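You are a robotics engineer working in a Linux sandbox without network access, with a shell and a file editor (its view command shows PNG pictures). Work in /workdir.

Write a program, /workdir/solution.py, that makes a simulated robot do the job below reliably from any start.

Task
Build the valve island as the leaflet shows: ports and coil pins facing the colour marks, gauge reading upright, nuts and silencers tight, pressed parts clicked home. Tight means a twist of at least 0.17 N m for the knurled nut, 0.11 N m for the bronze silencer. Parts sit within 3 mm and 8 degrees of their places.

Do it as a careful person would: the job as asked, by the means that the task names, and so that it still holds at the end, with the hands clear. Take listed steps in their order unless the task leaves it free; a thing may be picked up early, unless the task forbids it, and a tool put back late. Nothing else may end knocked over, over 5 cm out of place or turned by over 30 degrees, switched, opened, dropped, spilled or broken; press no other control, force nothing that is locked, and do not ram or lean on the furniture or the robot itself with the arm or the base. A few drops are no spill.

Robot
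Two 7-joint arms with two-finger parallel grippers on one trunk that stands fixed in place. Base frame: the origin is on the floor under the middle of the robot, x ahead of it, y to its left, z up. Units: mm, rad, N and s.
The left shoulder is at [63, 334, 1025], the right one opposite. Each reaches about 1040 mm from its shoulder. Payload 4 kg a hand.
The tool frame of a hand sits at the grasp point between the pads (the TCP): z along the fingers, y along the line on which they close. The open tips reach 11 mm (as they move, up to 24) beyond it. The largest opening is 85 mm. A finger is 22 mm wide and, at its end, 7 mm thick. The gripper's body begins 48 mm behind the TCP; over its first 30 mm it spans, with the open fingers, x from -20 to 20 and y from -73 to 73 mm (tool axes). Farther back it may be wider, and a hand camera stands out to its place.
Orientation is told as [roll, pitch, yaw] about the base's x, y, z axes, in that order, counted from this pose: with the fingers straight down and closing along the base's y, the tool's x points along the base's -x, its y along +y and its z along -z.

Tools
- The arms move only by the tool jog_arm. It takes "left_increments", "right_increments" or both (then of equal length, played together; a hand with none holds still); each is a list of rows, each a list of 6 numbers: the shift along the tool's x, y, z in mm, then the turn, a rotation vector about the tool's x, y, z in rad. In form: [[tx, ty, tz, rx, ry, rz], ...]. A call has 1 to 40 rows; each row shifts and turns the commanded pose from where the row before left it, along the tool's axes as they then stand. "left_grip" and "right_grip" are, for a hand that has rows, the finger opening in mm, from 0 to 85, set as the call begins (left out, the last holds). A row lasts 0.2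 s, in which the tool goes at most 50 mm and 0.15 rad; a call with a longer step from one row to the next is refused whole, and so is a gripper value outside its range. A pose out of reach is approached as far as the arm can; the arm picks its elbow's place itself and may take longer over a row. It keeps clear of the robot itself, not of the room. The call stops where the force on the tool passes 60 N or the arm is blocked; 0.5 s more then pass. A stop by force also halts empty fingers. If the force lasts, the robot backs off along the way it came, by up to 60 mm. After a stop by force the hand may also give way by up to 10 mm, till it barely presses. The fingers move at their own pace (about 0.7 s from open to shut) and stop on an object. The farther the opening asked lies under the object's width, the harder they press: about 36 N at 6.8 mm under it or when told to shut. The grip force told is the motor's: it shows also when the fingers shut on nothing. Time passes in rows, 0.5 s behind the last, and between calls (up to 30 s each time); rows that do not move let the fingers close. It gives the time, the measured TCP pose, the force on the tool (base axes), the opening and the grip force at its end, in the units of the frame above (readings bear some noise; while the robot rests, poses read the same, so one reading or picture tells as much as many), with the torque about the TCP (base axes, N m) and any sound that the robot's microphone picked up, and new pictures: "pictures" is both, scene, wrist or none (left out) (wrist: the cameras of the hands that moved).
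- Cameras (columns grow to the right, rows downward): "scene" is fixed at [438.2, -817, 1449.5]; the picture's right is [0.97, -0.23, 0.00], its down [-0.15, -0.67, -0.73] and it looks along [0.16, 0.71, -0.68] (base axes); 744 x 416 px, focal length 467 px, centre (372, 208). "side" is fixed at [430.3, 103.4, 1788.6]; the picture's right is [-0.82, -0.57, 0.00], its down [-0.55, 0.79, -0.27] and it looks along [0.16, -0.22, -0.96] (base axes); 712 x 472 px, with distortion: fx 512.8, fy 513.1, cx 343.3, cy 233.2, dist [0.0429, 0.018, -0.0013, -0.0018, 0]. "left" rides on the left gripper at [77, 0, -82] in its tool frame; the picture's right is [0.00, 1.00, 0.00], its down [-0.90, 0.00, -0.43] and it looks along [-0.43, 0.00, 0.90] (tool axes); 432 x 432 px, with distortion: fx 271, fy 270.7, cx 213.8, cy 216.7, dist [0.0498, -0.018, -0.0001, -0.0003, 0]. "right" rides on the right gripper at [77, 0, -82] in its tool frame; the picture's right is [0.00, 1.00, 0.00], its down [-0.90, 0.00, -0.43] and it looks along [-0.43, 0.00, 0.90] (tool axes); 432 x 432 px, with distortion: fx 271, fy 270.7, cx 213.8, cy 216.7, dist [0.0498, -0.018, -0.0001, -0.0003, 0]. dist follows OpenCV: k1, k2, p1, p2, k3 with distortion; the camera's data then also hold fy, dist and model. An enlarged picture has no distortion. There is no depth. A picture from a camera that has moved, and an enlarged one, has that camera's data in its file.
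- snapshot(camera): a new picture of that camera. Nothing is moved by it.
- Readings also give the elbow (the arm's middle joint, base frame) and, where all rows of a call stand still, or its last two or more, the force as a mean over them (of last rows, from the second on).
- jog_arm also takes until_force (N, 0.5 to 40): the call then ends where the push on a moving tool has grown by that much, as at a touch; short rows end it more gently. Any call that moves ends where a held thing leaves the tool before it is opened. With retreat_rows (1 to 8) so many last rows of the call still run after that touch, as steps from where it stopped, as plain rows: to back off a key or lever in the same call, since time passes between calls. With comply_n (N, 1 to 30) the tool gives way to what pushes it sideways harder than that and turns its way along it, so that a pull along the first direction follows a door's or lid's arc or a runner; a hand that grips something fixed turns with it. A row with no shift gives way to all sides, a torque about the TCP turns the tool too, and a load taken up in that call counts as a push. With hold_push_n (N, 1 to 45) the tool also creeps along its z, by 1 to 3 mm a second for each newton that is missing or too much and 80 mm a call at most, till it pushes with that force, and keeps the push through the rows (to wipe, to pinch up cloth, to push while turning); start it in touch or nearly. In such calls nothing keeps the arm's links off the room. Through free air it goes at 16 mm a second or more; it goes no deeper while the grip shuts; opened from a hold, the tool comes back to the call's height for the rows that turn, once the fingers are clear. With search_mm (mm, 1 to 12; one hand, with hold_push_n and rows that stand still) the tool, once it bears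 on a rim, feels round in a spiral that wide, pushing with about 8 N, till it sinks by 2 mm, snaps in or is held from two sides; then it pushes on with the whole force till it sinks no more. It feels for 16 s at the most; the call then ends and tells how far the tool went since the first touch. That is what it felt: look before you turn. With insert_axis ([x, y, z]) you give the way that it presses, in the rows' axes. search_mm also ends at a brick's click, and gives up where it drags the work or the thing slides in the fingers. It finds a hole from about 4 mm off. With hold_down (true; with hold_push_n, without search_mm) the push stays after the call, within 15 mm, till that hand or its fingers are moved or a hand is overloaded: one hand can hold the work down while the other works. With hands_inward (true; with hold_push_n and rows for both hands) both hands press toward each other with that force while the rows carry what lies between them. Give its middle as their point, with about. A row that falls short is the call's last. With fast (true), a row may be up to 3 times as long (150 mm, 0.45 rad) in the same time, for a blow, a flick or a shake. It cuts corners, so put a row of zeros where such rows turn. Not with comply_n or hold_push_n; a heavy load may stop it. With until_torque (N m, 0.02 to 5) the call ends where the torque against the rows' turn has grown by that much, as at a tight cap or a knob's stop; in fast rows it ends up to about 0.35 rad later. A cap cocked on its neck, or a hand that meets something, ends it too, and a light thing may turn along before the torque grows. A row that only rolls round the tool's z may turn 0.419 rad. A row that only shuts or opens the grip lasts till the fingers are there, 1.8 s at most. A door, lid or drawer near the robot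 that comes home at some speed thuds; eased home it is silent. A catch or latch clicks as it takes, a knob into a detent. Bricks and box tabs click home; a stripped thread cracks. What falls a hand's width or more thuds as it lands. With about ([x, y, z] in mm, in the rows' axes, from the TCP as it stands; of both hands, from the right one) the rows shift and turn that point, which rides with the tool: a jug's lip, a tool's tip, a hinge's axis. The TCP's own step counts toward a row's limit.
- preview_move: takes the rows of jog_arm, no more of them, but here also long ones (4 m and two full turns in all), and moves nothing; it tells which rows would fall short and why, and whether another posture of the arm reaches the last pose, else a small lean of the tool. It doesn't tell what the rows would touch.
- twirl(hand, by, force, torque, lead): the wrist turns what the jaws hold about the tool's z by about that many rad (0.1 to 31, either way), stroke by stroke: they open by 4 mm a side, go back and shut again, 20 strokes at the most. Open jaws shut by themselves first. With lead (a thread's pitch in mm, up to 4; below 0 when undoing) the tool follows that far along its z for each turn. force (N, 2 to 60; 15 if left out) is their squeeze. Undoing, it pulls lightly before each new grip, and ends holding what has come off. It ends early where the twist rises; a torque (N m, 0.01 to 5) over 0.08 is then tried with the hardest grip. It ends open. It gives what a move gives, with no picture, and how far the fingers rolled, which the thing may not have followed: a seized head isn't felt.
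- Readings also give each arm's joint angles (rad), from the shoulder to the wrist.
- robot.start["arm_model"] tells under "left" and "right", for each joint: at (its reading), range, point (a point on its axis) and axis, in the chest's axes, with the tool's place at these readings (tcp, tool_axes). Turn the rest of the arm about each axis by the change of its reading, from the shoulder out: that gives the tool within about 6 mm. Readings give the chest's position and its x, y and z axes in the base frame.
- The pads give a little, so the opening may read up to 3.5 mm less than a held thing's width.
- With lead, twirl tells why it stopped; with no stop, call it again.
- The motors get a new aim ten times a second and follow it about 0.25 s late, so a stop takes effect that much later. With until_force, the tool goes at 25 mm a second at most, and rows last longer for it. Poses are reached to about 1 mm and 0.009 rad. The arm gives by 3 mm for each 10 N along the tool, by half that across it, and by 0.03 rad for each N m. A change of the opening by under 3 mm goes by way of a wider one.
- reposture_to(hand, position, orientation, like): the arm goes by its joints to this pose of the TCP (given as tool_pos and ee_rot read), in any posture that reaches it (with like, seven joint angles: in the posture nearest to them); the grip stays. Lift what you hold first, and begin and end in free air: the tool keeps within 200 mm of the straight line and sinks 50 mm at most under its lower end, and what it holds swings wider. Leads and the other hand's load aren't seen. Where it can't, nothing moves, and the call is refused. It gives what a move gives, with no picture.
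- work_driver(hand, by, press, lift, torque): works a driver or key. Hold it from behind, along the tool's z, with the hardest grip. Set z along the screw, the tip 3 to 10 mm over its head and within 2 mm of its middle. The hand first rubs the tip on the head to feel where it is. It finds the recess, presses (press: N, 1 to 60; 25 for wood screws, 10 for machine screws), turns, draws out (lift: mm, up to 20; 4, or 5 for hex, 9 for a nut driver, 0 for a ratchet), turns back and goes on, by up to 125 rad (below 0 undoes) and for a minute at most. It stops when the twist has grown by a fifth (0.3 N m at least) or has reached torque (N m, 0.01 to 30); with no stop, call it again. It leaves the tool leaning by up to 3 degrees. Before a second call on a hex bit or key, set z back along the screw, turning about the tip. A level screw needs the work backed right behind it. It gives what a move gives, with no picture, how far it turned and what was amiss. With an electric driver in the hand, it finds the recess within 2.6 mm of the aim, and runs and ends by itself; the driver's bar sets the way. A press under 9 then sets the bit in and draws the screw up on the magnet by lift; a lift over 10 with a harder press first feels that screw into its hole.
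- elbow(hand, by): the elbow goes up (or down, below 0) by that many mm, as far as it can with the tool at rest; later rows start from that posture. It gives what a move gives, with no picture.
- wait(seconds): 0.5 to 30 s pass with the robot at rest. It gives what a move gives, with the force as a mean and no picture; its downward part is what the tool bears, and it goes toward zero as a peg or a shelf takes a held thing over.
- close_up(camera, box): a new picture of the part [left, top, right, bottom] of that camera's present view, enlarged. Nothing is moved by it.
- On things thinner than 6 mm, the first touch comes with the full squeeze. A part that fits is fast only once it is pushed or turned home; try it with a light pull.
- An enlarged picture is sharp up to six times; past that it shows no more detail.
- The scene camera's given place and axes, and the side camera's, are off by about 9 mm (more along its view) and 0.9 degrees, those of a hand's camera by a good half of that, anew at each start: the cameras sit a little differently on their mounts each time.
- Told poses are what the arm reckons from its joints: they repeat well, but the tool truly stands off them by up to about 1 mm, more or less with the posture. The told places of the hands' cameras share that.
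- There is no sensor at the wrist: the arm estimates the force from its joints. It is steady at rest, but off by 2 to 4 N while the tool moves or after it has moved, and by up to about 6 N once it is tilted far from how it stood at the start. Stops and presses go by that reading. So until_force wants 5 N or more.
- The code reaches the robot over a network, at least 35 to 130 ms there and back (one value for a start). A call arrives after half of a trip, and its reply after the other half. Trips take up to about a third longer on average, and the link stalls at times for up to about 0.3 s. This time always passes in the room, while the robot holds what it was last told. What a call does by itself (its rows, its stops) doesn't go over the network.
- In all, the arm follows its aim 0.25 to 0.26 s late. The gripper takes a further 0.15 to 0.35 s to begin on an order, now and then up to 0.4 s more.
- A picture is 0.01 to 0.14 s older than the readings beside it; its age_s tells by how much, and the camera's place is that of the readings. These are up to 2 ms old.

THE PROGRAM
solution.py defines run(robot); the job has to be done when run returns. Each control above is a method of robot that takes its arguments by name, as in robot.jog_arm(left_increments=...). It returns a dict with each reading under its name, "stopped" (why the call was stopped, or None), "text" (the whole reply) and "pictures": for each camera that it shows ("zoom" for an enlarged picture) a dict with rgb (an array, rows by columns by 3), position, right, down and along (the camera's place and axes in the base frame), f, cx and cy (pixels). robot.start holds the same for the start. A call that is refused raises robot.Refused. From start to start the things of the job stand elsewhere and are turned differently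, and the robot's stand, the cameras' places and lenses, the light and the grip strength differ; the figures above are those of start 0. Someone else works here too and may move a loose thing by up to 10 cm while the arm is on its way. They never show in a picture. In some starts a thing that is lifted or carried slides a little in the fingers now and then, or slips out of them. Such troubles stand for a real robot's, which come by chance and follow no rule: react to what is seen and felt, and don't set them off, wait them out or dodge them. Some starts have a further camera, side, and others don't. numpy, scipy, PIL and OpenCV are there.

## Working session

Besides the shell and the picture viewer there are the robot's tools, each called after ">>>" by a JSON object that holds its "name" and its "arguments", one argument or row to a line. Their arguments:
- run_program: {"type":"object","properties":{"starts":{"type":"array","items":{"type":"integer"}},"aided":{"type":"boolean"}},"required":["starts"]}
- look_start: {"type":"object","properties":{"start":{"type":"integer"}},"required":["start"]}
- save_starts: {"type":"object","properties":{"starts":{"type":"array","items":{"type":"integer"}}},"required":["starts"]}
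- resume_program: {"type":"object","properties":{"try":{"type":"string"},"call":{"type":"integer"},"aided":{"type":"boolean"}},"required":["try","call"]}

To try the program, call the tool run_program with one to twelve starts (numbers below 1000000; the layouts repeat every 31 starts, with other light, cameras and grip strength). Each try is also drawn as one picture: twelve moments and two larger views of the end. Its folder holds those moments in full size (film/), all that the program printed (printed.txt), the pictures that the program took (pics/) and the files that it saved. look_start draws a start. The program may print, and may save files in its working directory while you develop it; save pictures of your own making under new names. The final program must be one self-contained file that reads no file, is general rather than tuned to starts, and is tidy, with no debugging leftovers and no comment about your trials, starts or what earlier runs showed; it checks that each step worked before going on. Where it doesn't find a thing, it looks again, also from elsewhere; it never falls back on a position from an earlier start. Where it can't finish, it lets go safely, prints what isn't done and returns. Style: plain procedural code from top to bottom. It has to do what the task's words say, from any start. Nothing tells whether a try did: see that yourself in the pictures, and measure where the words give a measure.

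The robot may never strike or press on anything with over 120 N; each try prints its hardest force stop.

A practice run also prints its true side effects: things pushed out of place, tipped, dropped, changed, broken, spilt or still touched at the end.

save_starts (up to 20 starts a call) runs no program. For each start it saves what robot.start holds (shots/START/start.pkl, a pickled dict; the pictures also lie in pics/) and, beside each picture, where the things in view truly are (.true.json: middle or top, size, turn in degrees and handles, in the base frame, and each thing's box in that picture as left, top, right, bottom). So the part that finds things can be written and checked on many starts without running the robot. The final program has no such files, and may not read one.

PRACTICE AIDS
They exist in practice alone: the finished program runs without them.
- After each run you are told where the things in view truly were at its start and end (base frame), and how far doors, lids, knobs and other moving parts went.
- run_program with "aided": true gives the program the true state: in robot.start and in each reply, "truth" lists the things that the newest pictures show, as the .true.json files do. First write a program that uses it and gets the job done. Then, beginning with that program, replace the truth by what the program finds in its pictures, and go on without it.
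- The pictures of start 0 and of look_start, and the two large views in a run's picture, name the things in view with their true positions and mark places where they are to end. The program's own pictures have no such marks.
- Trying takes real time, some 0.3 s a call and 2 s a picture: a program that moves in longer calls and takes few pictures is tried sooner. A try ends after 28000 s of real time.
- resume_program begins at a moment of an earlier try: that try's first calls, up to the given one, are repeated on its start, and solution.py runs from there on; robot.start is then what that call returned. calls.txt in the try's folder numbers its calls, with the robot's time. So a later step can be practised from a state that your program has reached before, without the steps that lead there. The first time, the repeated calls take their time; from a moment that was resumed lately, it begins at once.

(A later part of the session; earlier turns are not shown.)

View /workdir/pics/m.png

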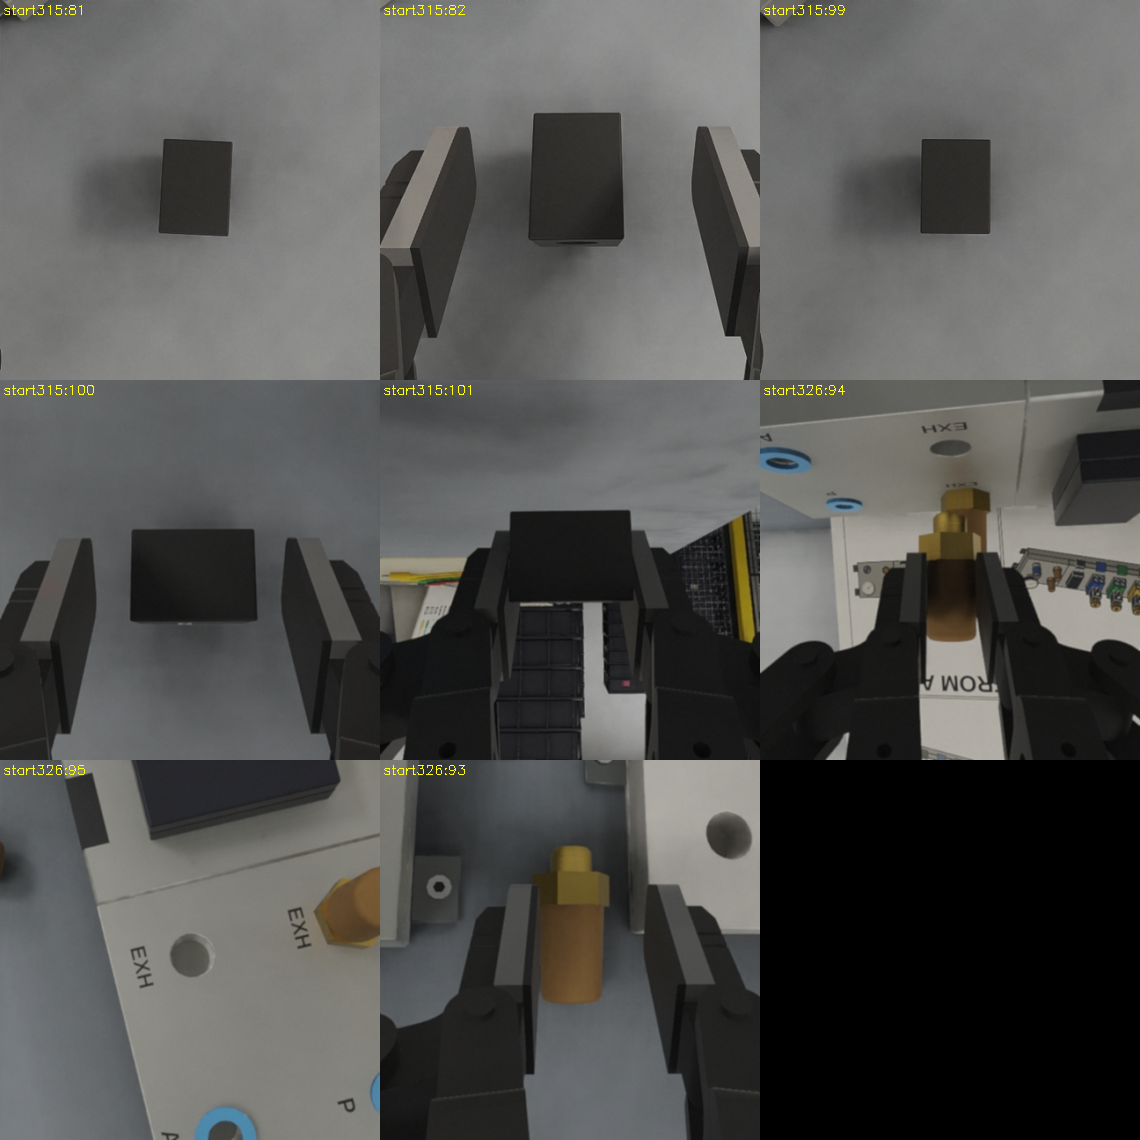

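```bash
cd /workdir && for f in $(grep -l ">> search" runs/0{19,21,28,29,34,37,50,54,58}_*/log.txt); do echo $f; grep -E "^>> (in hand|touch|search|pull|sits)" $f | grep -B2 -A2 ">> search" | cut -c1-100; done; echo; grep -h ">> in hand" runs/0{34,37,50,54,58}_*/log.txt | python3 -c "
import sys,re
n=0
for l in sys.stdin:
    v=[float(x) for x in re.findall(r'-?\d+\.\d*',l)];n+=1
    if abs(v[1])>2 or abs(v[3])>2 or abs(v[5])>2: print(l.strip()[11:])
print(n)"; sed -n 1,75p src/50_finding.py
```

```text
runs/019_start17/log.txt
>> in hand nut 0.7 [-0.15  0.07 -0.21] [-0.    0.04 -0.  ]
>> touch [ 0.22 -0.46 11.62 -0.01 -0.    0.  ]
>> search [ 0.92 -0.32  6.55 -0.01 -0.02  0.  ]
>> sits nut 0.81 [-0.01  0.31  0.08] [-0.01 -0.03  0.  ]
>> in hand nut 0.68 [ 0.15  0.29 -0.03] [-0.01  0.11 -0.  ]
--
>> in hand silencer 0.7 [ 0.97  0.23 -0.63] [ 0.02  0.44 -0.03]
>> touch [ 0.56  1.17  8.05  0.01 -0.   -0.  ]
>> search [0.42 0.98 7.72 0.   0.   0.  ]
>> in hand silencer 0.76 [ 0.71  0.23 -0.52] [-0.03  0.35 -0.04]
>> touch [ 0.59  1.    7.77 -0.   -0.   -0.  ]
>> search [ 1.    1.23  7.54  0.01 -0.02  0.01]
>> in hand silencer 0.71 [-0.02 -0.15 -0.54] [-0.02  0.45 -0.05]
>> touch [ 0.12  0.78  7.08  0.    0.   -0.  ]
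>> search [ 0.41  1.19  6.86  0.02 -0.01  0.01]
>> in hand silencer 0.73 [-0.23 -0.15 -0.4 ] [-0.02  0.36 -0.04]
>> in hand silencer 0.88 [ 0.07  0.28 -0.02] [-0.03 -0.01  0.01]
--
>> in hand gauge 0.6 [-2.7  -0.07 -0.65] [-0.27  0.37  0.  ]
>> touch [ 0.59 -0.31 13.06 -0.   -0.   -0.01]
>> search [-1.19  1.43 -0.98 -0.01 -0.01 -0.01]
>> sits gauge 0.97 [0.42 0.4  0.98] [-0.09 -0.01  1.  ]
>> in hand coupling 0.75 [-0.63  0.35  0.05] [-0.19  0.26  0.01]
runs/019_start19/log.txt
>> in hand silencer 0.72 [ 0.7  -0.13  0.22] [-0.06  0.34  0.02]
>> touch [ 0.07 -0.82  7.9  -0.    0.   -0.  ]
>> search [-0.49 -0.02  7.04  0.02  0.01 -0.04]
>> in hand silencer 0.81 [ 4.75  0.02 -9.69] [-0.07 -1.6  -0.01]
>> touch [ 0.41  0.77  6.07  0.   -0.   -0.  ]
runs/019_start21/log.txt
>> in hand silencer 0.75 [ 1.16 -0.23 -0.08] [ 0.01  2.01 -0.02]
>> touch [-0.11 -0.21  7.35  0.01  0.   -0.  ]
>> search [ 0.06 -0.19  7.35  0.01  0.   -0.04]
>> in hand silencer 0.75 [ 1.94 -0.2  -5.15] [-0.   -0.18  0.02]
>> touch [ 0.14  0.06  6.06 -0.    0.   -0.01]
runs/019_start22/log.txt
>> in hand gauge 0.77 [-1.2  -0.53  0.15] [0.08 0.23 0.01]
>> touch [-0.1  -0.18 11.8   0.    0.   -0.  ]
>> search [ 0.41 -0.41  0.   -0.01 -0.01 -0.  ]
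>> sits gauge 0.96 [-0.04 -0.38  0.86] [ 0.12 -0.03 -2.  ]
>> in hand coupling 0.75 [ 0.49 -0.7  -0.07] [0.12 0.22 0.  ]
runs/019_start23/log.txt
>> in hand yellow valve 0.41 [ 0.02 -0.34  0.61] [ 0.12  1.03 -0.01]
>> touch [ 0.18 -0.57  4.81 -0.01  0.    0.  ]
>> search [-0.18 -0.03  0.34  0.    0.01  0.  ]
>> sits yellow valve 0.67 [-0.36 -0.2   1.21] [-0.05  0.26 -0.05]
>> in hand green valve 0.6 [0.77 0.13 0.44] [ 0.02 -0.39  0.08]
--
>> in hand nut 0.71 [ 0.08 -0.41  0.05] [-0.01  0.06 -0.  ]
>> touch [ 1.48  1.02 13.16  0.   -0.   -0.  ]
>> search [ 0.14  0.2   6.6   0.01 -0.01 -0.04]
>> sits nut 0.8 [0.31 0.12 0.21] [-0.13 -0.03 -0.  ]
>> in hand silencer 0.85 [-0.3  -0.22 -0.  ] [0.09 0.04 0.03]
runs/019_start25/log.txt
>> in hand blue valve 0.53 [0.4  0.09 0.04] [ 0.18 -0.79 -3.05]
>> touch [ 0.16  0.91  6.84  0.    0.   -0.01]
>> search [-0.45  0.65  0.61  0.01  0.01 -0.01]
>> sits blue valve 0.62 [-0.2   0.35  0.99] [ 0.77  0.24 -0.13]
>> in hand plate 0.75 [-1.7   0.01 -1.18] [-0.09  2.32 -0.15]
runs/021_start73/log.txt
>> in hand silencer 0.79 [ 0.7   0.59 -0.25] [-0.06  1.71  0.07]
>> touch [-0.34 -0.68  8.13  0.    0.    0.  ]
>> search [-0.54 -0.27  7.25  0.02  0.   -0.01]
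>> pull 6.0 -0.1
>> in hand silencer 0.78 [ 0.22 -0.42 -0.23] [-0.02 -0.24 -0.04]
>> touch [-0.03 -0.53  7.16 -0.   -0.01 -0.  ]
>> search [-0.01  0.06  6.44  0.02 -0.01 -0.05]
>> sits silencer 0.7 [ 0.25  0.55 -0.05] [ 0.1 -0.3  0. ]
>> in hand gauge 0.72 [-0.27  0.85  0.37] [-0.1   0.44  0.  ]
runs/021_start74/log.txt
>> in hand blue valve 0.49 [0.97 0.29 0.18] [ 0.12  0.74 -0.13]
>> touch [ 1.69 -0.12  6.85  0.    0.   -0.  ]
>> search [-0.27 -0.04 -0.06  0.    0.   -0.  ]
>> sits blue valve 0.7 [-0.63 -0.49  1.11] [-0.2   0.05 -0.36]
>> in hand plate 0.83 [ 0.5   0.25 -0.09] [-0.    0.13  0.04]
runs/021_start75/log.txt
>> in hand green valve 0.53 [0.62 0.4  0.4 ] [-0.18 -0.34 -0.  ]
>> touch [ 0.07  0.14  6.32  0.    0.01 -0.  ]
>> search [-0.76 -0.06  0.61  0.    0.01 -0.  ]
>> sits green valve 0.66 [0.41 0.37 1.41] [-0.04  0.27 -0.11]
>> in hand blue valve 0.48 [-0.03 -0.28  0.33] [ 0.32  0.84 -0.23]
runs/028_start101/log.txt
>> in hand blue valve 0.49 [-1.02  0.64  0.48] [-0.53  1.19 -0.11]
>> touch [-0.1   0.59  4.96 -0.    0.   -0.  ]
>> search [-0.44  0.29 -0.32 -0.    0.   -0.  ]
>> sits blue valve 0.71 [-0.19 -0.11  1.12] [-0.3  -0.01 -0.25]
>> in hand plate 0.84 [-0.32  0.08  0.32] [0.   0.2  0.17]
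>> touch [ 0.32 -0.01  4.92  0.    0.   -0.  ]
>> search [-0.   -0.43 -0.16 -0.   -0.   -0.  ]
>> sits plate 0.92 [0.11 0.26 0.59] [ 0.39  0.12 -0.11]
>> in hand coil 0.57 [0.56 0.56 1.44] [-0.03  0.85 -0.05]
--
>> in hand gauge 0.58 [-0.62  0.39 -0.95] [-0.29  0.39 -0.  ]
>> touch [-0.01  0.65 13.07 -0.01  0.01  0.  ]
>> search [ 1.3  -0.97 -1.2  -0.   -0.01 -0.  ]
>> sits gauge 0.96 [-0.13  0.19  1.19] [ 0.15 -0.1  -3.  ]
>> in hand coupling 0.75 [-1.17  0.28  0.14] [0.05 0.12 0.04]
runs/028_start105/log.txt
>> in hand silencer 0.76 [1.21 0.08 4.87] [-0.12  1.71  0.02]
>> touch [-0.21  0.34  9.79  0.   -0.   -0.  ]
>> search [ 0.04  0.38  9.67  0.01 -0.02  0.  ]
>> pull 8.9 0.2
>> in hand silencer 0.8 [ 0.38 -0.12 -4.84] [-0.    0.6  -0.03]
runs/028_start109/log.txt
>> in hand silencer 0.71 [ 0.08 -0.21  0.43] [-0.01  0.4  -0.03]
>> touch [ 0.33 -0.99  7.14  0.01  0.    0.  ]
>> search [ 0.01 -1.02  6.91  0.01  0.   -0.03]
>> pull 0.5 -17.6
>> sits silencer 0.69 [-0.05  0.63 -0.01] [ 0.13 -0.01  0.  ]
runs/028_start110/log.txt
>> in hand nut 0.77 [0.17 0.48 0.06] [ 0.03  0.06 -0.  ]
>> touch [ 0.12 -0.09 11.17  0.    0.    0.  ]
>> search [-0.52  1.33  6.06  0.01  0.01  0.  ]
>> sits nut 0.78 [0.03 0.39 0.19] [-0.04  0.02 -0.  ]
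>> in hand nut 0.72 [-0.18  0.13  0.25] [0.01 0.05 0.  ]
--
>> in hand gauge 0.69 [-2.47 -0.2  -0.91] [0.39 0.25 0.01]
>> touch [ 0.42  0.33 12.9   0.    0.    0.  ]
>> search [-1.36  1.23 -1.21 -0.    0.   -0.  ]
>> sits gauge 0.97 [-0.51  0.01  0.96] [-0.03 -0.14 -1.  ]
>> in hand coupling 0.74 [-0.36  0.4   0.21] [-0.07  0.14  0.01]
runs/028_start112/log.txt
>> in hand silencer 0.76 [ 0.58  0.08 -0.05] [-0.02  2.27  0.01]
>> touch [ 0.03 -0.5   7.17  0.    0.    0.  ]
>> search [-0.06 -0.13  6.66  0.02  0.01 -0.05]
>> sits silencer 0.68 [ 0.38 -0.2  -0.02] [ 0.17 -0.22  0.  ]
>> in hand gauge 0.83 [ 0.17  0.2  -1.75] [-0.    0.22  0.01]
runs/028_start115/log.txt
>> in hand silencer 0.71 [ -2.81   0.74 -10.31] [ 0.18  3.11 -0.  ]
>> touch [ 1.2   1.99 13.86  0.01 -0.01  0.  ]
>> search [ 1.74  2.25 13.62  0.02 -0.02  0.  ]
>> pull 9.7 -4.0
>> in hand silencer 0.81 [-1.06  0.34 -5.1 ] [ 0.16  2.94 -0.01]
>> touch [-0.    0.23  9.21 -0.   -0.   -0.  ]
>> search [ 0.69  0.76  8.87  0.01 -0.02  0.01]
>> pull 8.8 -2.6
>> in hand silencer 0.77 [ 0.68 -0.05 -0.07] [0.05 2.   0.01]
>> touch [ 0.04  1.03  9.06  0.   -0.    0.  ]
>> search [ 0.58  1.16  8.91  0.01 -0.02  0.01]
>> pull 8.7 -0.1
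>> in hand silencer 0.71 [-0.48  0.08 -0.24] [ 0.05  0.47 -0.01]
runs/028_start118/log.txt
>> in hand nut 0.72 [ 0.44 -0.18  0.09] [-0.01  0.06  0.  ]
>> touch [ 0.81  0.88 12.65 -0.   -0.    0.  ]
>> search [-0.07 -0.46  7.46 -0.   -0.   -0.  ]
>> sits nut 0.77 [-0.05 -0.29  0.22] [-0.05  0.01  0.  ]
>> in hand nut 0.68 [-0.41  0.09  0.13] [-0.    0.05  0.  ]
runs/028_start98/log.txt
>> in hand nut 0.73 [-0.44 -0.76 -0.25] [-0.04  0.09  0.  ]
>> touch [ 0.76 -0.62 10.93 -0.   -0.    0.01]
>> search [ 0.86 -0.76 10.55 -0.02 -0.02 -0.01]
>> pull 8.8 0.5
>> in hand nut 0.72 [-0.22  0.3  -0.16] [ 0.02  0.07 -0.  ]
>> touch [ 0.53 -0.44 10.68 -0.   -0.01  0.  ]
>> search [ 0.61 -0.33 10.35  0.   -0.    0.  ]
>> pull 8.1 -0.3
>> in hand nut 0.77 [ 0.22 -0.18 -0.16] [-0.    0.07 -0.  ]
>> touch [ 0.56 -0.48 10.19 -0.01  0.    0.  ]
>> search [ 0.63 -0.51 10.08 -0.01 -0.01 -0.  ]
>> pull 9.2 0.4
>> in hand nut 0.83 [ 0.1   0.07 -0.17] [ 0.01  0.1  -0.  ]
runs/029_start131/log.txt
>> in hand gauge 0.79 [-1.03 -0.56  0.19] [0.15 0.39 0.01]
>> touch [ 0.03  0.06 12.56 -0.   -0.   -0.  ]
>> search [ 0.17 -0.39  0.37 -0.01 -0.   -0.  ]
>> sits gauge 0.96 [ 0.2  -0.38  0.84] [ 0.02 -0.11 -3.  ]
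>> in hand coupling 0.76 [-0.01  0.19 -0.2 ] [ 0.02 -0.27  0.  ]
runs/029_start138/log.txt
>> in hand blue valve 0.76 [-0.27  0.37  0.17] [-0.16 -0.1   1.85]
>> touch [ 2.79  0.11  5.67 -0.   -0.01  0.  ]
>> search [ 1.15 -0.56  0.12 -0.   -0.03 -0.  ]
>> sits blue valve 0.68 [-0.14 -0.17  1.33] [-0.26  0.11 -1.4 ]
>> in hand plate 0.74 [-0.1  -0.42 -0.33] [-0.    0.   -0.16]
runs/029_start139/log.txt
>> in hand coupling 0.68 [ 0.46  0.74 -3.52] [ 0.12 -1.85 -0.14]
>> touch [ 0.57  0.85 13.45 -0.   -0.    0.  ]
>> search [1.7  4.49 5.19 0.01 0.01 0.  ]
>> sits coupling 0.93 [0.41 1.31 0.3 ] [-0.41  0.28 -0.  ]
>> sits red valve 0.6 [-0.69  1.5   0.52] [3.23 1.16 0.22]
runs/029_start144/log.txt
>> in hand nut 0.78 [ 0.25 -0.04  0.12] [-0.    0.06 -0.  ]
>> touch [ 0.08  0.02 11.46 -0.    0.   -0.  ]
>> search [-0.15 -0.56  7.08  0.   -0.    0.01]
>> sits nut 0.81 [-0.28 -0.03  0.03] [ 0.07 -0.02  0.  ]
>> in hand nut 0.75 [-0.22 -0.18  0.06] [-0.01  0.03  0.  ]
runs/029_start145/log.txt
>> in hand silencer 0.75 [ 0.43 -0.19  0.06] [-0.03  2.   -0.  ]
>> touch [ 0.   -0.5   7.35  0.01 -0.    0.  ]
>> search [ 0.19 -0.98  6.26  0.03 -0.    0.  ]
>> sits silencer 0.69 [ 0.18 -0.41  0.01] [ 0.2  -0.05  0.  ]
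>> in hand gauge 0.71 [0.19 0.06 0.43] [-0.2   0.52  0.  ]
runs/034_start163/log.txt
>> in hand gauge 0.58 [-2.12  0.   -0.65] [-0.27  0.61  0.  ]
>> touch [-0.18  0.22 12.93 -0.01  0.    0.  ]
>> search [ 1.65 -1.62 -1.4  -0.01 -0.01  0.  ]
>> sits gauge 0.97 [ 0.11 -0.3   0.86] [ 0.09 -0.01 -0.  ]
>> in hand coupling 0.77 [-0.08 -0.94 -0.21] [ 0.13  0.2  -0.11]
runs/034_start170/log.txt
>> in hand blue valve 0.53 [ 0.86 -0.11  0.1 ] [ 0.19 -0.36 -0.08]
>> touch [-0.22 -0.13  4.82  0.    0.    0.  ]
>> search [-0.74  0.17  0.5  -0.    0.01  0.  ]
>> sits blue valve 0.66 [-0.76 -0.26  1.09] [-0.19  0.45  0.29]
>> in hand plate 0.73 [ 0.28 -0.4  -0.14] [-0.02  0.16 -0.08]
runs/034_start174/log.txt
>> in hand silencer 0.7 [ 0.12 -0.47  0.29] [ 0.08  0.39 -0.08]
>> touch [ 0.2  -0.91  8.59  0.    0.   -0.01]
>> search [ 0.33 -0.42  7.98  0.03  0.   -0.06]
>> pull 0.3 -8.8
>> sits silencer 0.73 [-0.43 -0.   -0.07] [0.27 0.01 0.  ]
runs/050_start200/log.txt
>> in hand nut 0.75 [-0.2   0.69  0.12] [ 0.01  0.07 -0.01]
>> touch [ 0.49  0.2  10.57  0.    0.    0.01]
>> search [-2.41 -2.03  6.64  0.01 -0.02  0.02]
>> sits nut 0.82 [ 0.25 -0.13  0.21] [-0.03 -0.05 -0.  ]
>> in hand silencer 0.87 [0.21 0.45 0.08] [-0.06 -0.12 -0.03]
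runs/050_start201/log.txt
>> in hand nut 0.81 [ 0.19  0.29 -0.04] [0.01 0.07 0.01]
>> touch [ 0.54  0.82 10.29  0.01  0.01  0.  ]
>> search [ 0.52  0.86 10.04  0.    0.01  0.02]
>> pull 0.2 -0.7
>> pull 4.1 -2.5
--
>> in hand nut 0.84 [-0.27  0.13 -0.01] [0.   0.03 0.01]
>> touch [ 0.29  0.4  10.11  0.   -0.   -0.  ]
>> search [ 0.26  0.44 10.    0.01 -0.01 -0.  ]
>> pull 1.0 -1.3
>> pull 4.0 -0.4
--
>> in hand nut 0.81 [ 0.36  0.09 -0.04] [0.   0.07 0.01]
>> touch [ 0.29  0.87  9.96  0.   -0.01  0.  ]
>> search [ 0.19  0.92  9.64 -0.    0.01  0.02]
>> sits nut 0.79 [ 0.51 -0.12  0.05] [ 0.02 -0.03 -0.  ]
>> in hand nut 0.78 [-0.04  0.56  0.04] [ 0.02 -0.01  0.02]
runs/050_start227/log.txt
>> in hand green valve 0.46 [-0.56 -0.69  0.26] [ 0.16  1.36 -0.07]
>> touch [-0.16  0.06  6.25  0.    0.   -0.  ]
>> search [-0.32 -0.43  0.24  0.    0.   -0.  ]
>> sits green valve 0.65 [-0.64 -0.01  1.08] [-0.07  0.58 -0.12]
>> in hand blue valve 0.58 [ 0.53 -0.06  0.41] [ 0.28 -0.19 -0.17]
runs/054_start251/log.txt
>> in hand gauge 0.84 [-0.54  0.19 -1.63] [ 0.08  8.99 -0.01]
>> touch [ 0.29  0.16 14.79 -0.    0.    0.  ]
>> search [ 1.03  0.05  0.89  0.01 -0.02  0.01]
>> sits gauge 0.95 [ 0.04 -0.18  0.91] [ 0.12 -0.02 -2.  ]
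>> in hand coupling 0.75 [-0.12  0.85 -0.16] [-0.23  0.28 -0.  ]
runs/054_start252/log.txt
>> in hand silencer 0.74 [ -1.18   0.12 -10.06] [-0.09  2.85  0.02]
>> touch [ 0.76  0.42 10.37  0.    0.   -0.  ]
>> search [ 0.77  0.68 10.19  0.01  0.    0.03]
>> pull 0.0 0.3
>> pull 0.0 -1.2
--
>> in hand silencer 0.73 [0.65 0.4  0.23] [ 0.1  -4.76  0.04]
>> touch [ 0.67  0.92 11.22 -0.   -0.01  0.  ]
>> search [ 0.48  1.56 10.8   0.01 -0.    0.  ]
>> pull 0.0 0.2
>> pull 2.8 -0.4
--
>> in hand silencer 0.77 [ 0.35 -0.1  -0.1 ] [-0.01  1.93  0.  ]
>> touch [ 1.15  1.13 10.9   0.   -0.01  0.  ]
>> search [ 0.97  1.65 10.67  0.02 -0.    0.04]
>> pull 0.1 1.8
>> pull 0.1 -2.6
runs/054_start256/log.txt
>> in hand silencer 0.72 [0.06 0.21 0.2 ] [-0.06  0.41  0.04]
>> touch [-0.76 -0.41  8.85  0.   -0.    0.  ]
>> search [-0.49 -0.2   8.6   0.01 -0.02 -0.07]
>> pull 0.1 -1.4
>> pull 0.2 -4.3
runs/054_start259/log.txt
>> in hand yellow valve 0.47 [0.45 0.46 0.11] [-0.03  0.48  0.06]
>> touch [ 0.46 -0.19  5.13  0.   -0.01  0.01]
>> search [ 0.42  0.15  3.77 -0.   -0.02  0.  ]
>> sits yellow valve 0.68 [-0.7  -0.09  1.24] [-0.23  0.49  0.19]
>> in hand green valve 0.56 [ 0.44 -0.16  0.38] [0.   0.4  0.09]
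runs/054_start260/log.txt
>> in hand coil 0.7 [0.84 0.03 0.51] [-0.02  3.12  0.02]
>> touch [-0.22  0.05 30.16 -0.   -0.    0.01]
>> search [-1.04 -0.28  1.5   0.01  0.01  0.  ]
>> sits coil 0.79 [-0.48  0.12  1.57] [-0.3   0.44 -0.18]
>> in hand coil 0.51 [-0.27 -0.28  0.79] [0.04 0.25 0.06]
--
>> in hand nut 0.8 [-0.01  0.03  0.08] [ 0.   -0.01  0.  ]
>> touch [ 0.31 -0.48 10.91  0.   -0.    0.  ]
>> search [ 0.2  -0.21  7.56 -0.01 -0.02  0.01]
>> sits nut 0.77 [0.84 0.58 0.2 ] [-0.05 -0.05  0.  ]
>> in hand silencer 0.74 [0.27 0.14 0.03] [-0.02 -0.03  0.03]
runs/054_start277/log.txt
>> in hand gauge 0.83 [0.49 0.14 0.06] [ 0.06  0.01 -0.01]
>> touch [ 0.75  0.47 13.07  0.   -0.   -0.01]
>> search [ 0.39  0.01  0.47 -0.   -0.01 -0.01]
>> sits gauge 0.96 [-0.    0.65  1.24] [ 0.09 -0.13 -3.  ]
>> in hand coupling 0.7 [-0.35  0.51 -0.03] [-0.23  0.02 -0.01]
runs/058_start326/log.txt
>> in hand silencer 0.71 [ 3.08  0.29 -0.39] [ 0.02 -0.01  0.02]
>> touch [ 0.91  0.53  8.62 -0.   -0.   -0.  ]
>> search [-1.46 -1.06  6.15  0.   -0.02 -0.05]
>> sits silencer 0.21 [-4.56  2.27 -0.03] [0.16 0.11 0.  ]
>> in hand silencer 0.73 [ 0.06 -0.26  0.58] [-0.09 -0.01  0.02]
runs/058_start327/log.txt
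>> in hand nut 0.8 [-0.29 -0.24  0.05] [-0.02  0.09  0.  ]
>> touch [ 0.39  0.9  10.69 -0.   -0.01  0.  ]
>> search [-0.17 -0.22  6.11  0.01 -0.02  0.01]
>> sits nut 0.83 [ 0.23 -0.38  0.11] [-0.01 -0.02 -0.  ]
>> in hand nut 0.78 [-0.25 -0.14  0.  ] [-0. -0. -0.]
runs/058_start329/log.txt
>> in hand red valve 0.58 [-0.28  0.4  -0.82] [ 0.06 -0.2   0.15]
>> touch [-0.09 -0.87  6.08 -0.01  0.   -0.01]
>> search [-0.08  0.35 -0.22  0.    0.   -0.01]
>> sits red valve 0.68 [-0.54  0.08  1.61] [ 0.03 -0.03 -0.53]
>> in hand yellow valve 0.56 [-0.36  0.11  0.48] [-0.37  0.08  0.16]
runs/058_start331/log.txt
>> in hand silencer 0.79 [ 0.07  0.13 -0.06] [-0.06  1.89  0.03]
>> touch [ 0.17 -0.78  7.09  0.   -0.   -0.  ]
>> search [ 0.18 -0.57  6.81  0.02  0.   -0.05]
>> pull 0.1 0.8
>> pull 0.1 -3.0

yellow valve 0.59 [-0.21  0.09 -5.1 ] [-0.01  0.78 -0.07]
coil 0.73 [ 0.53 -0.07 -0.09] [-0.02 -2.2   0.04]
silencer 0.74 [ 0.42 -0.4   0.16] [ 0.13  2.66 -0.07]
gauge 0.58 [-2.12  0.   -0.65] [-0.27  0.61  0.  ]
coil 0.67 [-0.42 -0.57  0.14] [-0.06  2.22 -0.16]
coupling 0.3 [ 0.89  0.49 -3.38] [-0.06  0.72 -0.05]
green valve 0.54 [ 0.75  0.32 -3.98] [ 0.15  2.58 -0.11]
nut 0.79 [-3.32 -1.21  0.03] [-0.11 -0.01  0.12]
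coil 0.77 [ 2.08 -0.43  0.3 ] [-0.    0.32  0.02]
green valve 0.52 [ 0.93 -0.35 -2.62] [ 0.02  3.6  -0.25]
blue valve 0.75 [ 0.07 -0.03 -0.15] [ 0.27 -2.1   0.87]
gauge 0.89 [-0.75  0.2  -2.35] [ 0.07  7.29 -0.01]
coil 0.74 [ 0.39 -0.19  1.06] [ 0.09  2.07 -0.03]
coupling 0.29 [-0.79 -0.29 -4.83] [-0.1  -2.3   0.03]
coil 0.8 [ 0.83 -0.33 -0.88] [ 0.03 -2.48 -0.05]
silencer 0.77 [ 2.94  0.17 -0.21] [0.06 0.04 0.08]
gauge 0.79 [-0.44 -0.32 -8.2 ] [ 0.04  1.02 -0.01]
red valve 0.58 [ 0.65  0.66 -4.86] [-0.1   1.55 -0.02]
green valve 0.57 [ 0.02  0.39 -2.71] [0.08 1.08 0.06]
blue valve 0.53 [ 0.07  0.55 -1.05] [ 0.03  3.01 -0.04]
coil 0.74 [ 0.87 -0.28  0.86] [-0.06  2.16  0.19]
coil 0.76 [1.59 0.52 0.87] [-0.12  2.41  0.08]
gauge 0.84 [-0.54  0.19 -1.63] [ 0.08  8.99 -0.01]
green valve 0.5 [ 0.24  0.12 -2.71] [ 0.03 -2.92  0.14]
coil 0.74 [-0.39  0.41 -1.33] [-0.12 -3.41  0.02]
silencer 0.74 [ -1.18   0.12 -10.06] [-0.09  2.85  0.02]
silencer 0.73 [0.65 0.4  0.23] [ 0.1  -4.76  0.04]
silencer 0.76 [ 0.15  0.2  -0.01] [0.   2.74 0.02]
nut 0.69 [-1.25 -0.1  -4.72] [ 0.01 -7.46  0.  ]
nut 0.68 [ 1.51 -0.25  4.64] [-0.01  5.26  0.01]
coupling 0.63 [-0.55 -0.83 -3.88] [ 0.16  0.46 -0.  ]
yellow valve 0.79 [0.22 0.07 0.45] [-0.32 -2.36 -0.72]
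coil 0.7 [0.84 0.03 0.51] [-0.02  3.12  0.02]
red valve 0.55 [ 1.13 -0.29 -2.83] [ 0.16 -3.74 -0.14]
coil 0.7 [ 1.54 -0.46 -1.11] [-0.03  5.07 -0.2 ]
coil 0.66 [ 0.21  0.84 -0.58] [-0.05  2.51  0.19]
coil 0.78 [-0.17  0.07  0.16] [ 0.01 -2.96 -0.02]
blue valve 0.67 [-0.2  -0.17 -0.71] [0.07 5.35 0.84]
coil 0.7 [0.26 0.16 0.55] [-0.06  3.53  0.08]
coil 0.68 [-2.17 -1.11 -4.68] [ -0.17 -12.36   0.17]
coil 0.7 [ 0.62  0.34 -0.01] [-0.01 -3.38  0.02]
coil 0.68 [ 0.52  1.54 -0.71] [0.03 2.48 0.25]
coil 0.71 [0.41 0.52 0.04] [-0.03 -2.65  0.  ]
gauge 0.8 [-0.01  0.72 -2.13] [-0.04  0.15  0.02]
silencer 0.71 [ 3.08  0.29 -0.39] [ 0.02 -0.01  0.02]
silencer 0.72 [-0.34 -0.63  0.24] [-0.02  3.08 -0.04]
959
# ---------------------------------------------------------------- finding the things

LEAST_SCORE = 0.22
SURE_SCORE = 0.34
GUESSES = {"standing": 12, "lying": 40, "propped": 80}      # how many poses are tried on a patch of colour


def find_leaflet(pictures):
    """The leaflet's pose: where its white margin stands out most from what is round it."""
    foot = [[[0, y, z] for z in (5, -3)] for y in range(-200, 201, 20)]
    sides = [[[0, side * y, z] for y in (207.5, 212.5)] for side in (-1, 1) for z in range(8, 70, 6)]
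    pictures = [picture for picture in pictures if apply(inv(world["bench"]), picture["camera"][:3, 3])[0] > -100]
    best = world["bench"] @ shift(100, -52, -MANIFOLD_HEIGHT)
    for pairs, spans, step in ((foot, (51, 0, 75), 3), (foot + sides, (3, 160, 3), 3),
                               (foot + sides, (6, 6, 12), 3), (foot + sides, (3, 3, 3), 1)):
        xs, ys, angles = (np.arange(-span, span + 1, step) for span in spans)
        poses = [best @ shift(x, y) @ turn("z", angle / 5) for x in xs for y in ys for angle in angles]
        points = np.array([apply(pose @ turn("y", LEAFLET_LEAN), pairs) for pose in poses])
        contrast = np.zeros(len(poses))
        for picture in pictures:
            inside, outside = (sample(picture["tones"].mean(2), project(picture, points[:, :, k])) for k in (0, 1))
            contrast += np.sum(np.clip(inside - outside, -1, 3) * (inside * outside > 10), 1)
        best = poses[contrast.argmax()]
    return best @ turn("y", LEAFLET_LEAN)


def fixtures():
    return placed([MANIFOLD, BLOCK], world["bench"]) + placed([LEAFLET], world["leaflet"])


def screens_near(point, own=None):
    """What may stand between a camera and a part at this point."""
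    near = [part for part in world["parts"] if part is not own and norm(part["pose"][:3, 3] - point) < 130]
    return fixtures() + [body for part in near for body in solids_of(part)[:4]]


def solids_of(part):
    return placed(SOLIDS[part["kind"]], part["pose"])


def colour_maps(picture):
    """For each colour of the parts: 1 where it shows, 0 where not, 1/2 where a fixed thing has it too."""
    bench, leaflet, zoom = world["bench"], world["leaflet"], picture["zoom"]
    fingers = silhouette(picture, picture["fingers"], 7 * zoom)
    pale = silhouette(picture, fixtures() + placed([LEAFLET_FOOT], leaflet), 2 * zoom)
    elsewhere = ~silhouette(picture, placed([BENCH], bench))
    elsewhere = cv2.dilate(elsewhere.astype(np.uint8), disc(5)) > 0
    printed = silhouette(picture, placed([LEAFLET_PRINT], leaflet))
    marks, rings, gaskets = (silhouette(picture, placed(solids, bench), 2 * zoom) for solids in MANIFOLD_PAINTED)
    known = {"black": marks | gaskets | fingers, "blue": marks | rings}

    rgb = picture["tones"] ** 2
    bare = ~(fingers | pale | elsewhere)
    rgb = rgb / np.median(rgb[bare] if bare.sum() > 2000 else rgb[~fingers], 0) * np.float32([0.96, 1.0, 1.06])
    hue, saturation, value = cv2.split(cv2.cvtColor(rgb, cv2.COLOR_RGB2HSV))
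    bare = np.float32(bare & (saturation < 0.25) & (value > 0.7) & (value < 1.8))
    window = (int(91 * zoom),) * 2
    value /= (cv2.blur(value * bare, window) + 0.02) / (cv2.blur(bare, window) + 0.02)
    shows = {"white": (value > 1.22) & (saturation < 0.2),
             "red": (abs(wrapped(hue)) < 16) & (saturation > 0.35),
             "bronze": (hue > 18) & (hue < 40) & (saturation > 0.25),
             "yellow": (hue >= 40) & (hue < 70) & (saturation > 0.2),
             "green": (hue > 110) & (hue < 175) & (saturation > 0.27),
             "blue": (hue > 205) & (hue < 240) & (saturation > 0.35),
             "black": np.clip((0.72 - value) / 0.33, 0, 1.1) * (saturation < 0.3)}
    known["white"] = pale & ~rimmed_discs(value, picture["f"] / (picture["camera"][2, 3] - BENCH_HEIGHT - 50))
    return {colour: np.float32(mask * np.where(known.get(colour, marks) | printed | elsewhere, 0.5, 1))
            for colour, mask in shows.items()}


def rimmed_discs(value, scale):
    """Where a dark rim parts a pale disc of the dial's size from its surroundings."""
    pale = np.uint8((value > 1.1) & (value > 0.8 * cv2.dilate(value, disc(3))))
    mask = np.zeros_like(pale)
    for contour in cv2.findContours(pale, cv2.RETR_LIST, cv2.CHAIN_APPROX_SIMPLE)[0]:
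```

```bash
cd /workdir && sed -n 84,324p src/50_finding.py
```

```text
    return apply(pose, corners_of(SOLIDS[kind]))[:, 2].min()


def settled(kind, pose, level):
    """The pose raised or lowered till the part rests on a level."""
    return shift(z=level - level_of(kind, pose)) @ pose


def attitudes(kind, upright, step=12):
    """The ways in which a part can stand, or else lie or lean."""
    if upright:
        tilts = [np.eye(4)]
    elif kind in ROUND:
        tilts = [turn("y", angle) for angle in ((90, 180) if kind == "nut" else (30, 60, 90, 180))]
    else:
        tilts = [turn("x", 90), turn("x", -90), turn("y", 90)] + [turn("x", 180)] * (kind in ("coil", "plate"))
    return [turn("z", heading) @ tilt for tilt in tilts
            for heading in ([0] if kind in ROUND and abs(tilt[2, 2]) > 0.99 else range(0, 360, step))]


def any_attitudes(kind):
    """Attitudes all round, for a part that is propped up on other things."""
    return [turn("z", heading) @ turn("y", tilt) @ turn("z", spin)
            for heading in range(0, 360, 20) for tilt in range(0, 181, 30)
            for spin in ([0] if kind in ROUND or tilt in (0, 180) else range(0, 360, 45))]


def key_colour(kind, pose):
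    return "black" if kind == "gauge" and tilt_of(pose) > 75 else KEY_COLOUR[kind]


def stencil(window, kind, pose):
    """1 where the part shows its key colour and -1 round that, scaled so that a full match sums to 1."""
    mask = np.zeros(window["rgb"].shape[:2], np.uint8)
    for body in sorted(placed(SOLIDS[kind], pose), key=lambda body: body["corners"][:, 2].mean()):
        hull = cv2.convexHull(np.round(16 * project(window, body["corners"])).astype(np.int32))
        cv2.fillConvexPoly(mask, hull, int(body["colour"] == key_colour(kind, pose)), cv2.LINE_8, 4)
    ring = cv2.dilate(mask, np.ones((5, 5), np.uint8)) - mask
    return np.float32(mask / max(mask.sum(), 100) - 0.6 * ring / max(ring.sum(), 1))


def window_on(picture, point, half):
    """A square of the picture round a point, at one pixel to the mm."""
    f = apply(inv(picture["camera"]), point)[2]
    window = {"camera": picture["camera"], "f": f, "centre": np.zeros(2), "rgb": grid(half, half, 1)}
    window["centre"] = half - project(window, point)
    window["pixels"] = picture["centre"] + (window["rgb"][..., 1::-1] + half - window["centre"]) * picture["f"] / f
    return window


def shows_dial(kind, pose):
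    return kind == "gauge" and tilt_of(pose) < 45


def read_needle(picture, pose):
    """The gauge's pose, turned about its stem as its red needle shows."""
    angles = np.radians(np.arange(360))[:, None]
    radii = np.arange(4.0, 13.0, 0.5)
    dial = np.dstack([radii * np.cos(angles), radii * np.sin(angles), np.full((360, len(radii)), DIAL_HEIGHT)])
    redness = (sample(picture["tones"], project(picture, apply(pose, dial))) @ [1, -0.55, -0.55]).mean(1)
    redness = sum(np.roll(redness, step) * (6 - abs(step)) for step in range(-5, 6))
    return pose @ turn("z", redness.argmax() - NEEDLE_HEADING)


def may_stand_in_hole(kind, pose):
    return (kind in STEM_LENGTH and tilt_of(pose) < 45 and pose[2, 3] > BENCH_HEIGHT + 3
            and top_under(pose[:3, 3]) > BENCH_HEIGHT)


def could_rest(part):
    """Whether something bears the part, and its body keeps out of the manifold and the block."""
    if may_stand_in_hole(part["kind"], part["pose"]) and not part["propped"]:
        return part["level"] > top_under(part["pose"][:3, 3]) - 18
    borne = part["level"] <= top_under(centre_of(part))
    if part["propped"]:
        points = apply(part["pose"], cloud_of(part["kind"]))
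        borne = any((points @ body["normals"].T - body["offsets"]).max(1).min() < 8
                    for body in screens_near(centre_of(part), part))
    return borne and all(point[2] > top_under(point) for point in core_of(part))


def examine(picture, maps, part, screens, reaches=(4.0, 2.0, 1.0)):
    """Fits a part near where it is thought to be, and scores it by its edges and colour."""
    kind, pose, level = part["kind"], part["pose"], part["level"]
    sway = 10 * (kind in ROUND and 10 < tilt_of(pose) < 80)
    sunk = may_stand_in_hole(kind, pose)
    play = [10, 10, 15, 15, 15, 15] if part["propped"] else [6, 6, 4 * sunk, sway, sway, 12]
    pose, edges, share = fit_edges(picture, SOLIDS[kind], pose, screens, shift(*centre_of(part)), play, reaches)
    if part["propped"]:
        level = max(level_of(kind, pose), BENCH_HEIGHT)
    elif sunk:
        level = max(pose[2, 3], BENCH_HEIGHT + 4)
    if kind in ROUND:
        heading = np.degrees(np.arctan2(pose[1, 2], pose[0, 2])) if abs(pose[2, 2]) < 0.999 else 0
        pose = shift(*pose[:3, 3]) @ turn("z", heading) @ turn("y", tilt_of(pose))
    pose = settled(kind, pose, level)
    if shows_dial(kind, pose):
        pose = read_needle(picture, pose)
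    window = window_on(picture, apply(pose, middle_of(kind)), 45)
    colour = float(np.sum(stencil(window, kind, pose) * sample(maps[key_colour(kind, pose)], window["pixels"])))
    return {**part, "pose": pose, "level": level, "score": edges * max(colour, 0), "share": share,
            "range": window["f"], "edges": edges}


def guesses_for(picture, maps, kind, pixel, level, way):
    """Parts of a kind that match the patch of colour at a pixel, the best first."""
    upright = way == "standing"
    point = on_level(picture, pixel, level + (middle_of(kind)[2] if upright else 15))
    half = 42 if kind == "plate" or "valve" in kind else 28
    small, large = window_on(picture, point, half), window_on(picture, point, half + 24)
    patches = {colour: sample(maps[colour], large["pixels"]) for colour in maps}
    guesses = []
    for attitude in any_attitudes(kind) if way == "propped" else attitudes(kind, upright):
        pose = settled(kind, attitude, level)
        middle = apply(pose, middle_of(kind))
        pose = shift(*on_level(picture, pixel, middle[2]) - middle) @ pose
        middle = apply(pose, middle_of(kind))
        scores = cv2.matchTemplate(patches[key_colour(kind, pose)], stencil(small, kind, pose), cv2.TM_CCORR)
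        _, score, _, corner = cv2.minMaxLoc(scores)
        guesses.append((score, shift(*on_level(large, project(small, middle) + corner, middle[2]) - middle) @ pose))
    guesses.sort(key=lambda guess: -guess[0])
    return [{"kind": kind, "pose": pose, "level": level, "propped": way == "propped", "fitted": False}
            for score, pose in guesses[:GUESSES[way]] if score > max(0.35, 0.75 * guesses[0][0])]


def top_under(point):
    """The level of the manifold, block or bench under a point."""
    return max([BENCH_HEIGHT] + [body["corners"][:, 2].max() for body in fixtures()[:2]
                                 if (body["normals"][:4] @ point < body["offsets"][:4]).all()])


def identify(picture, maps, kinds, pixel, way):
    """The part that best explains a patch of colour, if it is standing, lying or propped as 'way' says."""
    upright, propped = way == "standing", way == "propped"
    tops = {top_under(on_level(picture, pixel, BENCH_HEIGHT + height)) for height in (35, 50)} - {BENCH_HEIGHT}
    screens = picture["fingers"] + screens_near(on_level(picture, pixel, BENCH_HEIGHT))
    rough = []
    for kind in kinds:
        levels = {BENCH_HEIGHT, *tops, *(top - upright * STEM_LENGTH.get(kind, 0) for top in tops)}
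        rough += [examine(picture, maps, guess, screens, (5.0, 3.0) if propped else (3.0,)) for level in levels
                  for guess in guesses_for(picture, maps, kind, pixel, level + 10 * propped, way)]
    rough = [part for part in rough if part["share"] > 0.5 and could_rest(part)]
    rough.sort(key=lambda part: -part["score"])
    found = [examine(picture, maps, part, screens) for part in rough[:4 if upright else 8]]
    found = [part for part in found if way != "lying" or tilt_of(part["pose"]) > 12]
    return max(found, key=lambda part: part["score"], default={"score": 0.0})


def worth(part):
    """How far a sighting can be trusted."""
    return part["score"] * part["share"] / np.sqrt(part["range"])


def take_stock(picture, thorough=True, anew=None):
    """Brings the list of loose parts up to date with what a picture shows.

    Whatever is near the point 'anew' is made out from scratch.
    """
    maps = colour_maps(picture)
    doubted = []
    for part in sorted((part for part in world["parts"] if not part["fitted"]), key=worth):
        screens = picture["fingers"] + screens_near(part["pose"][:3, 3], part)
        if outline(picture, SOLIDS[part["kind"]], part["pose"], screens)[2] > 0.75 * part["share"]:
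            seen = examine(picture, maps, part, screens)
            faintly = seen["score"] > LEAST_SCORE or seen["edges"] > 0.4
            if anew is not None and norm(centre_of(part) - anew) < 22:
                forget(part)
                doubted += [seen] * faintly
            elif seen["score"] > SURE_SCORE and seen["edges"] > 0.5:
                if worth(seen) > 0.9 * worth(part) or norm(centre_of(seen) - centre_of(part)) > 4:
                    part.update(seen)
            elif seen["edges"] < 0.5 and (seen["range"] < 1.3 * part["range"] or seen["score"] < 0.3 * LEAST_SCORE):
                forget(part)
                doubted += [max(part, seen, key=worth)] * faintly
    add_new_parts(picture, maps, thorough)
    for part in doubted:
        rivals = [other for other in world["parts"] if not other["fitted"] and clash(part, other)]
        if all(worth(part) > worth(other) for other in rivals):
            for other in rivals:
                forget(other)
            world["parts"].append(part)
    for kind in SOLIDS:
        ranked = sorted(parts_of(kind), key=lambda part: -part["score"])
        for part in ranked[COUNT[kind]:]:
            if part["score"] < SURE_SCORE:
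                forget(part)


def parts_of(kind):
    return [part for part in world["parts"] if part["kind"] == kind]


def add_new_parts(picture, maps, thorough):
    """Explains the patches of colour that no known part accounts for."""
    margin = 4 * picture["zoom"]
    explained = silhouette(picture, [body for part in world["parts"] for body in solids_of(part)], margin)
    border = np.pad(np.zeros(np.subtract(explained.shape, 24), bool), 12, constant_values=True)
    blind = silhouette(picture, picture["fingers"], 10) | border
    blur = 4 * picture["f"] / (picture["camera"][2, 3] - BENCH_HEIGHT)
    for colour in maps:
        kinds = [kind for kind in SOLIDS if KEY_COLOUR[kind] == colour]
        fresh = maps[colour] ** 2 * ~explained
        seeds = (cv2.GaussianBlur(fresh, (0, 0), blur) - 0.6 * cv2.blur(fresh, (int(14 * blur),) * 2)) * ~blind
        while seeds.max() > 0.35:
            maps[colour][explained] = np.minimum(maps[colour][explained], 0.25)
            pixel = cv2.minMaxLoc(seeds)[3]
            cv2.circle(seeds, pixel, int(5 * blur), 0, -1)
            part = identify(picture, maps, kinds, pixel, "standing")
            if thorough and part["score"] < 0.45:
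                lacking = [kind for kind in kinds + ["gauge"] * (colour == "black")
                           if sum(other["score"] > SURE_SCORE for other in parts_of(kind)) < COUNT[kind]]
                lying = identify(picture, maps, lacking, pixel, "lying")
                part = lying if lying["score"] > 1.15 * part["score"] else part
            if thorough and part["score"] < SURE_SCORE and "terrain" in world:
                missing = [kind for kind in lacking if len(parts_of(kind)) < COUNT[kind]]
                propped = identify(picture, maps, missing, pixel, "propped")
                note("propped", pixel, part["score"], propped["score"], propped.get("kind"), propped.get("edges"))
                part = propped if propped["score"] > 1.3 * part["score"] else part
            if part["score"] > LEAST_SCORE:
                world["parts"].append(part)
                explained |= silhouette(picture, solids_of(part), margin)
                seeds[explained] = 0


def centre_of(part):
    return apply(part["pose"], middle_of(part["kind"]))


def core_of(part):
    """A few points well inside a part."""
    return np.array([0.8 * body["corners"].mean(0) + 0.2 * centre_of(part) for body in solids_of(part)[:3]])


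def clash(part, other):
    """Whether two sightings take up the same room."""
    return (norm(centre_of(part) - centre_of(other)) < 20
            or norm(core_of(part)[:, None] - core_of(other), axis=2).min() < 11)


def forget(part):
    world["parts"] = [other for other in world["parts"] if other is not part]
```

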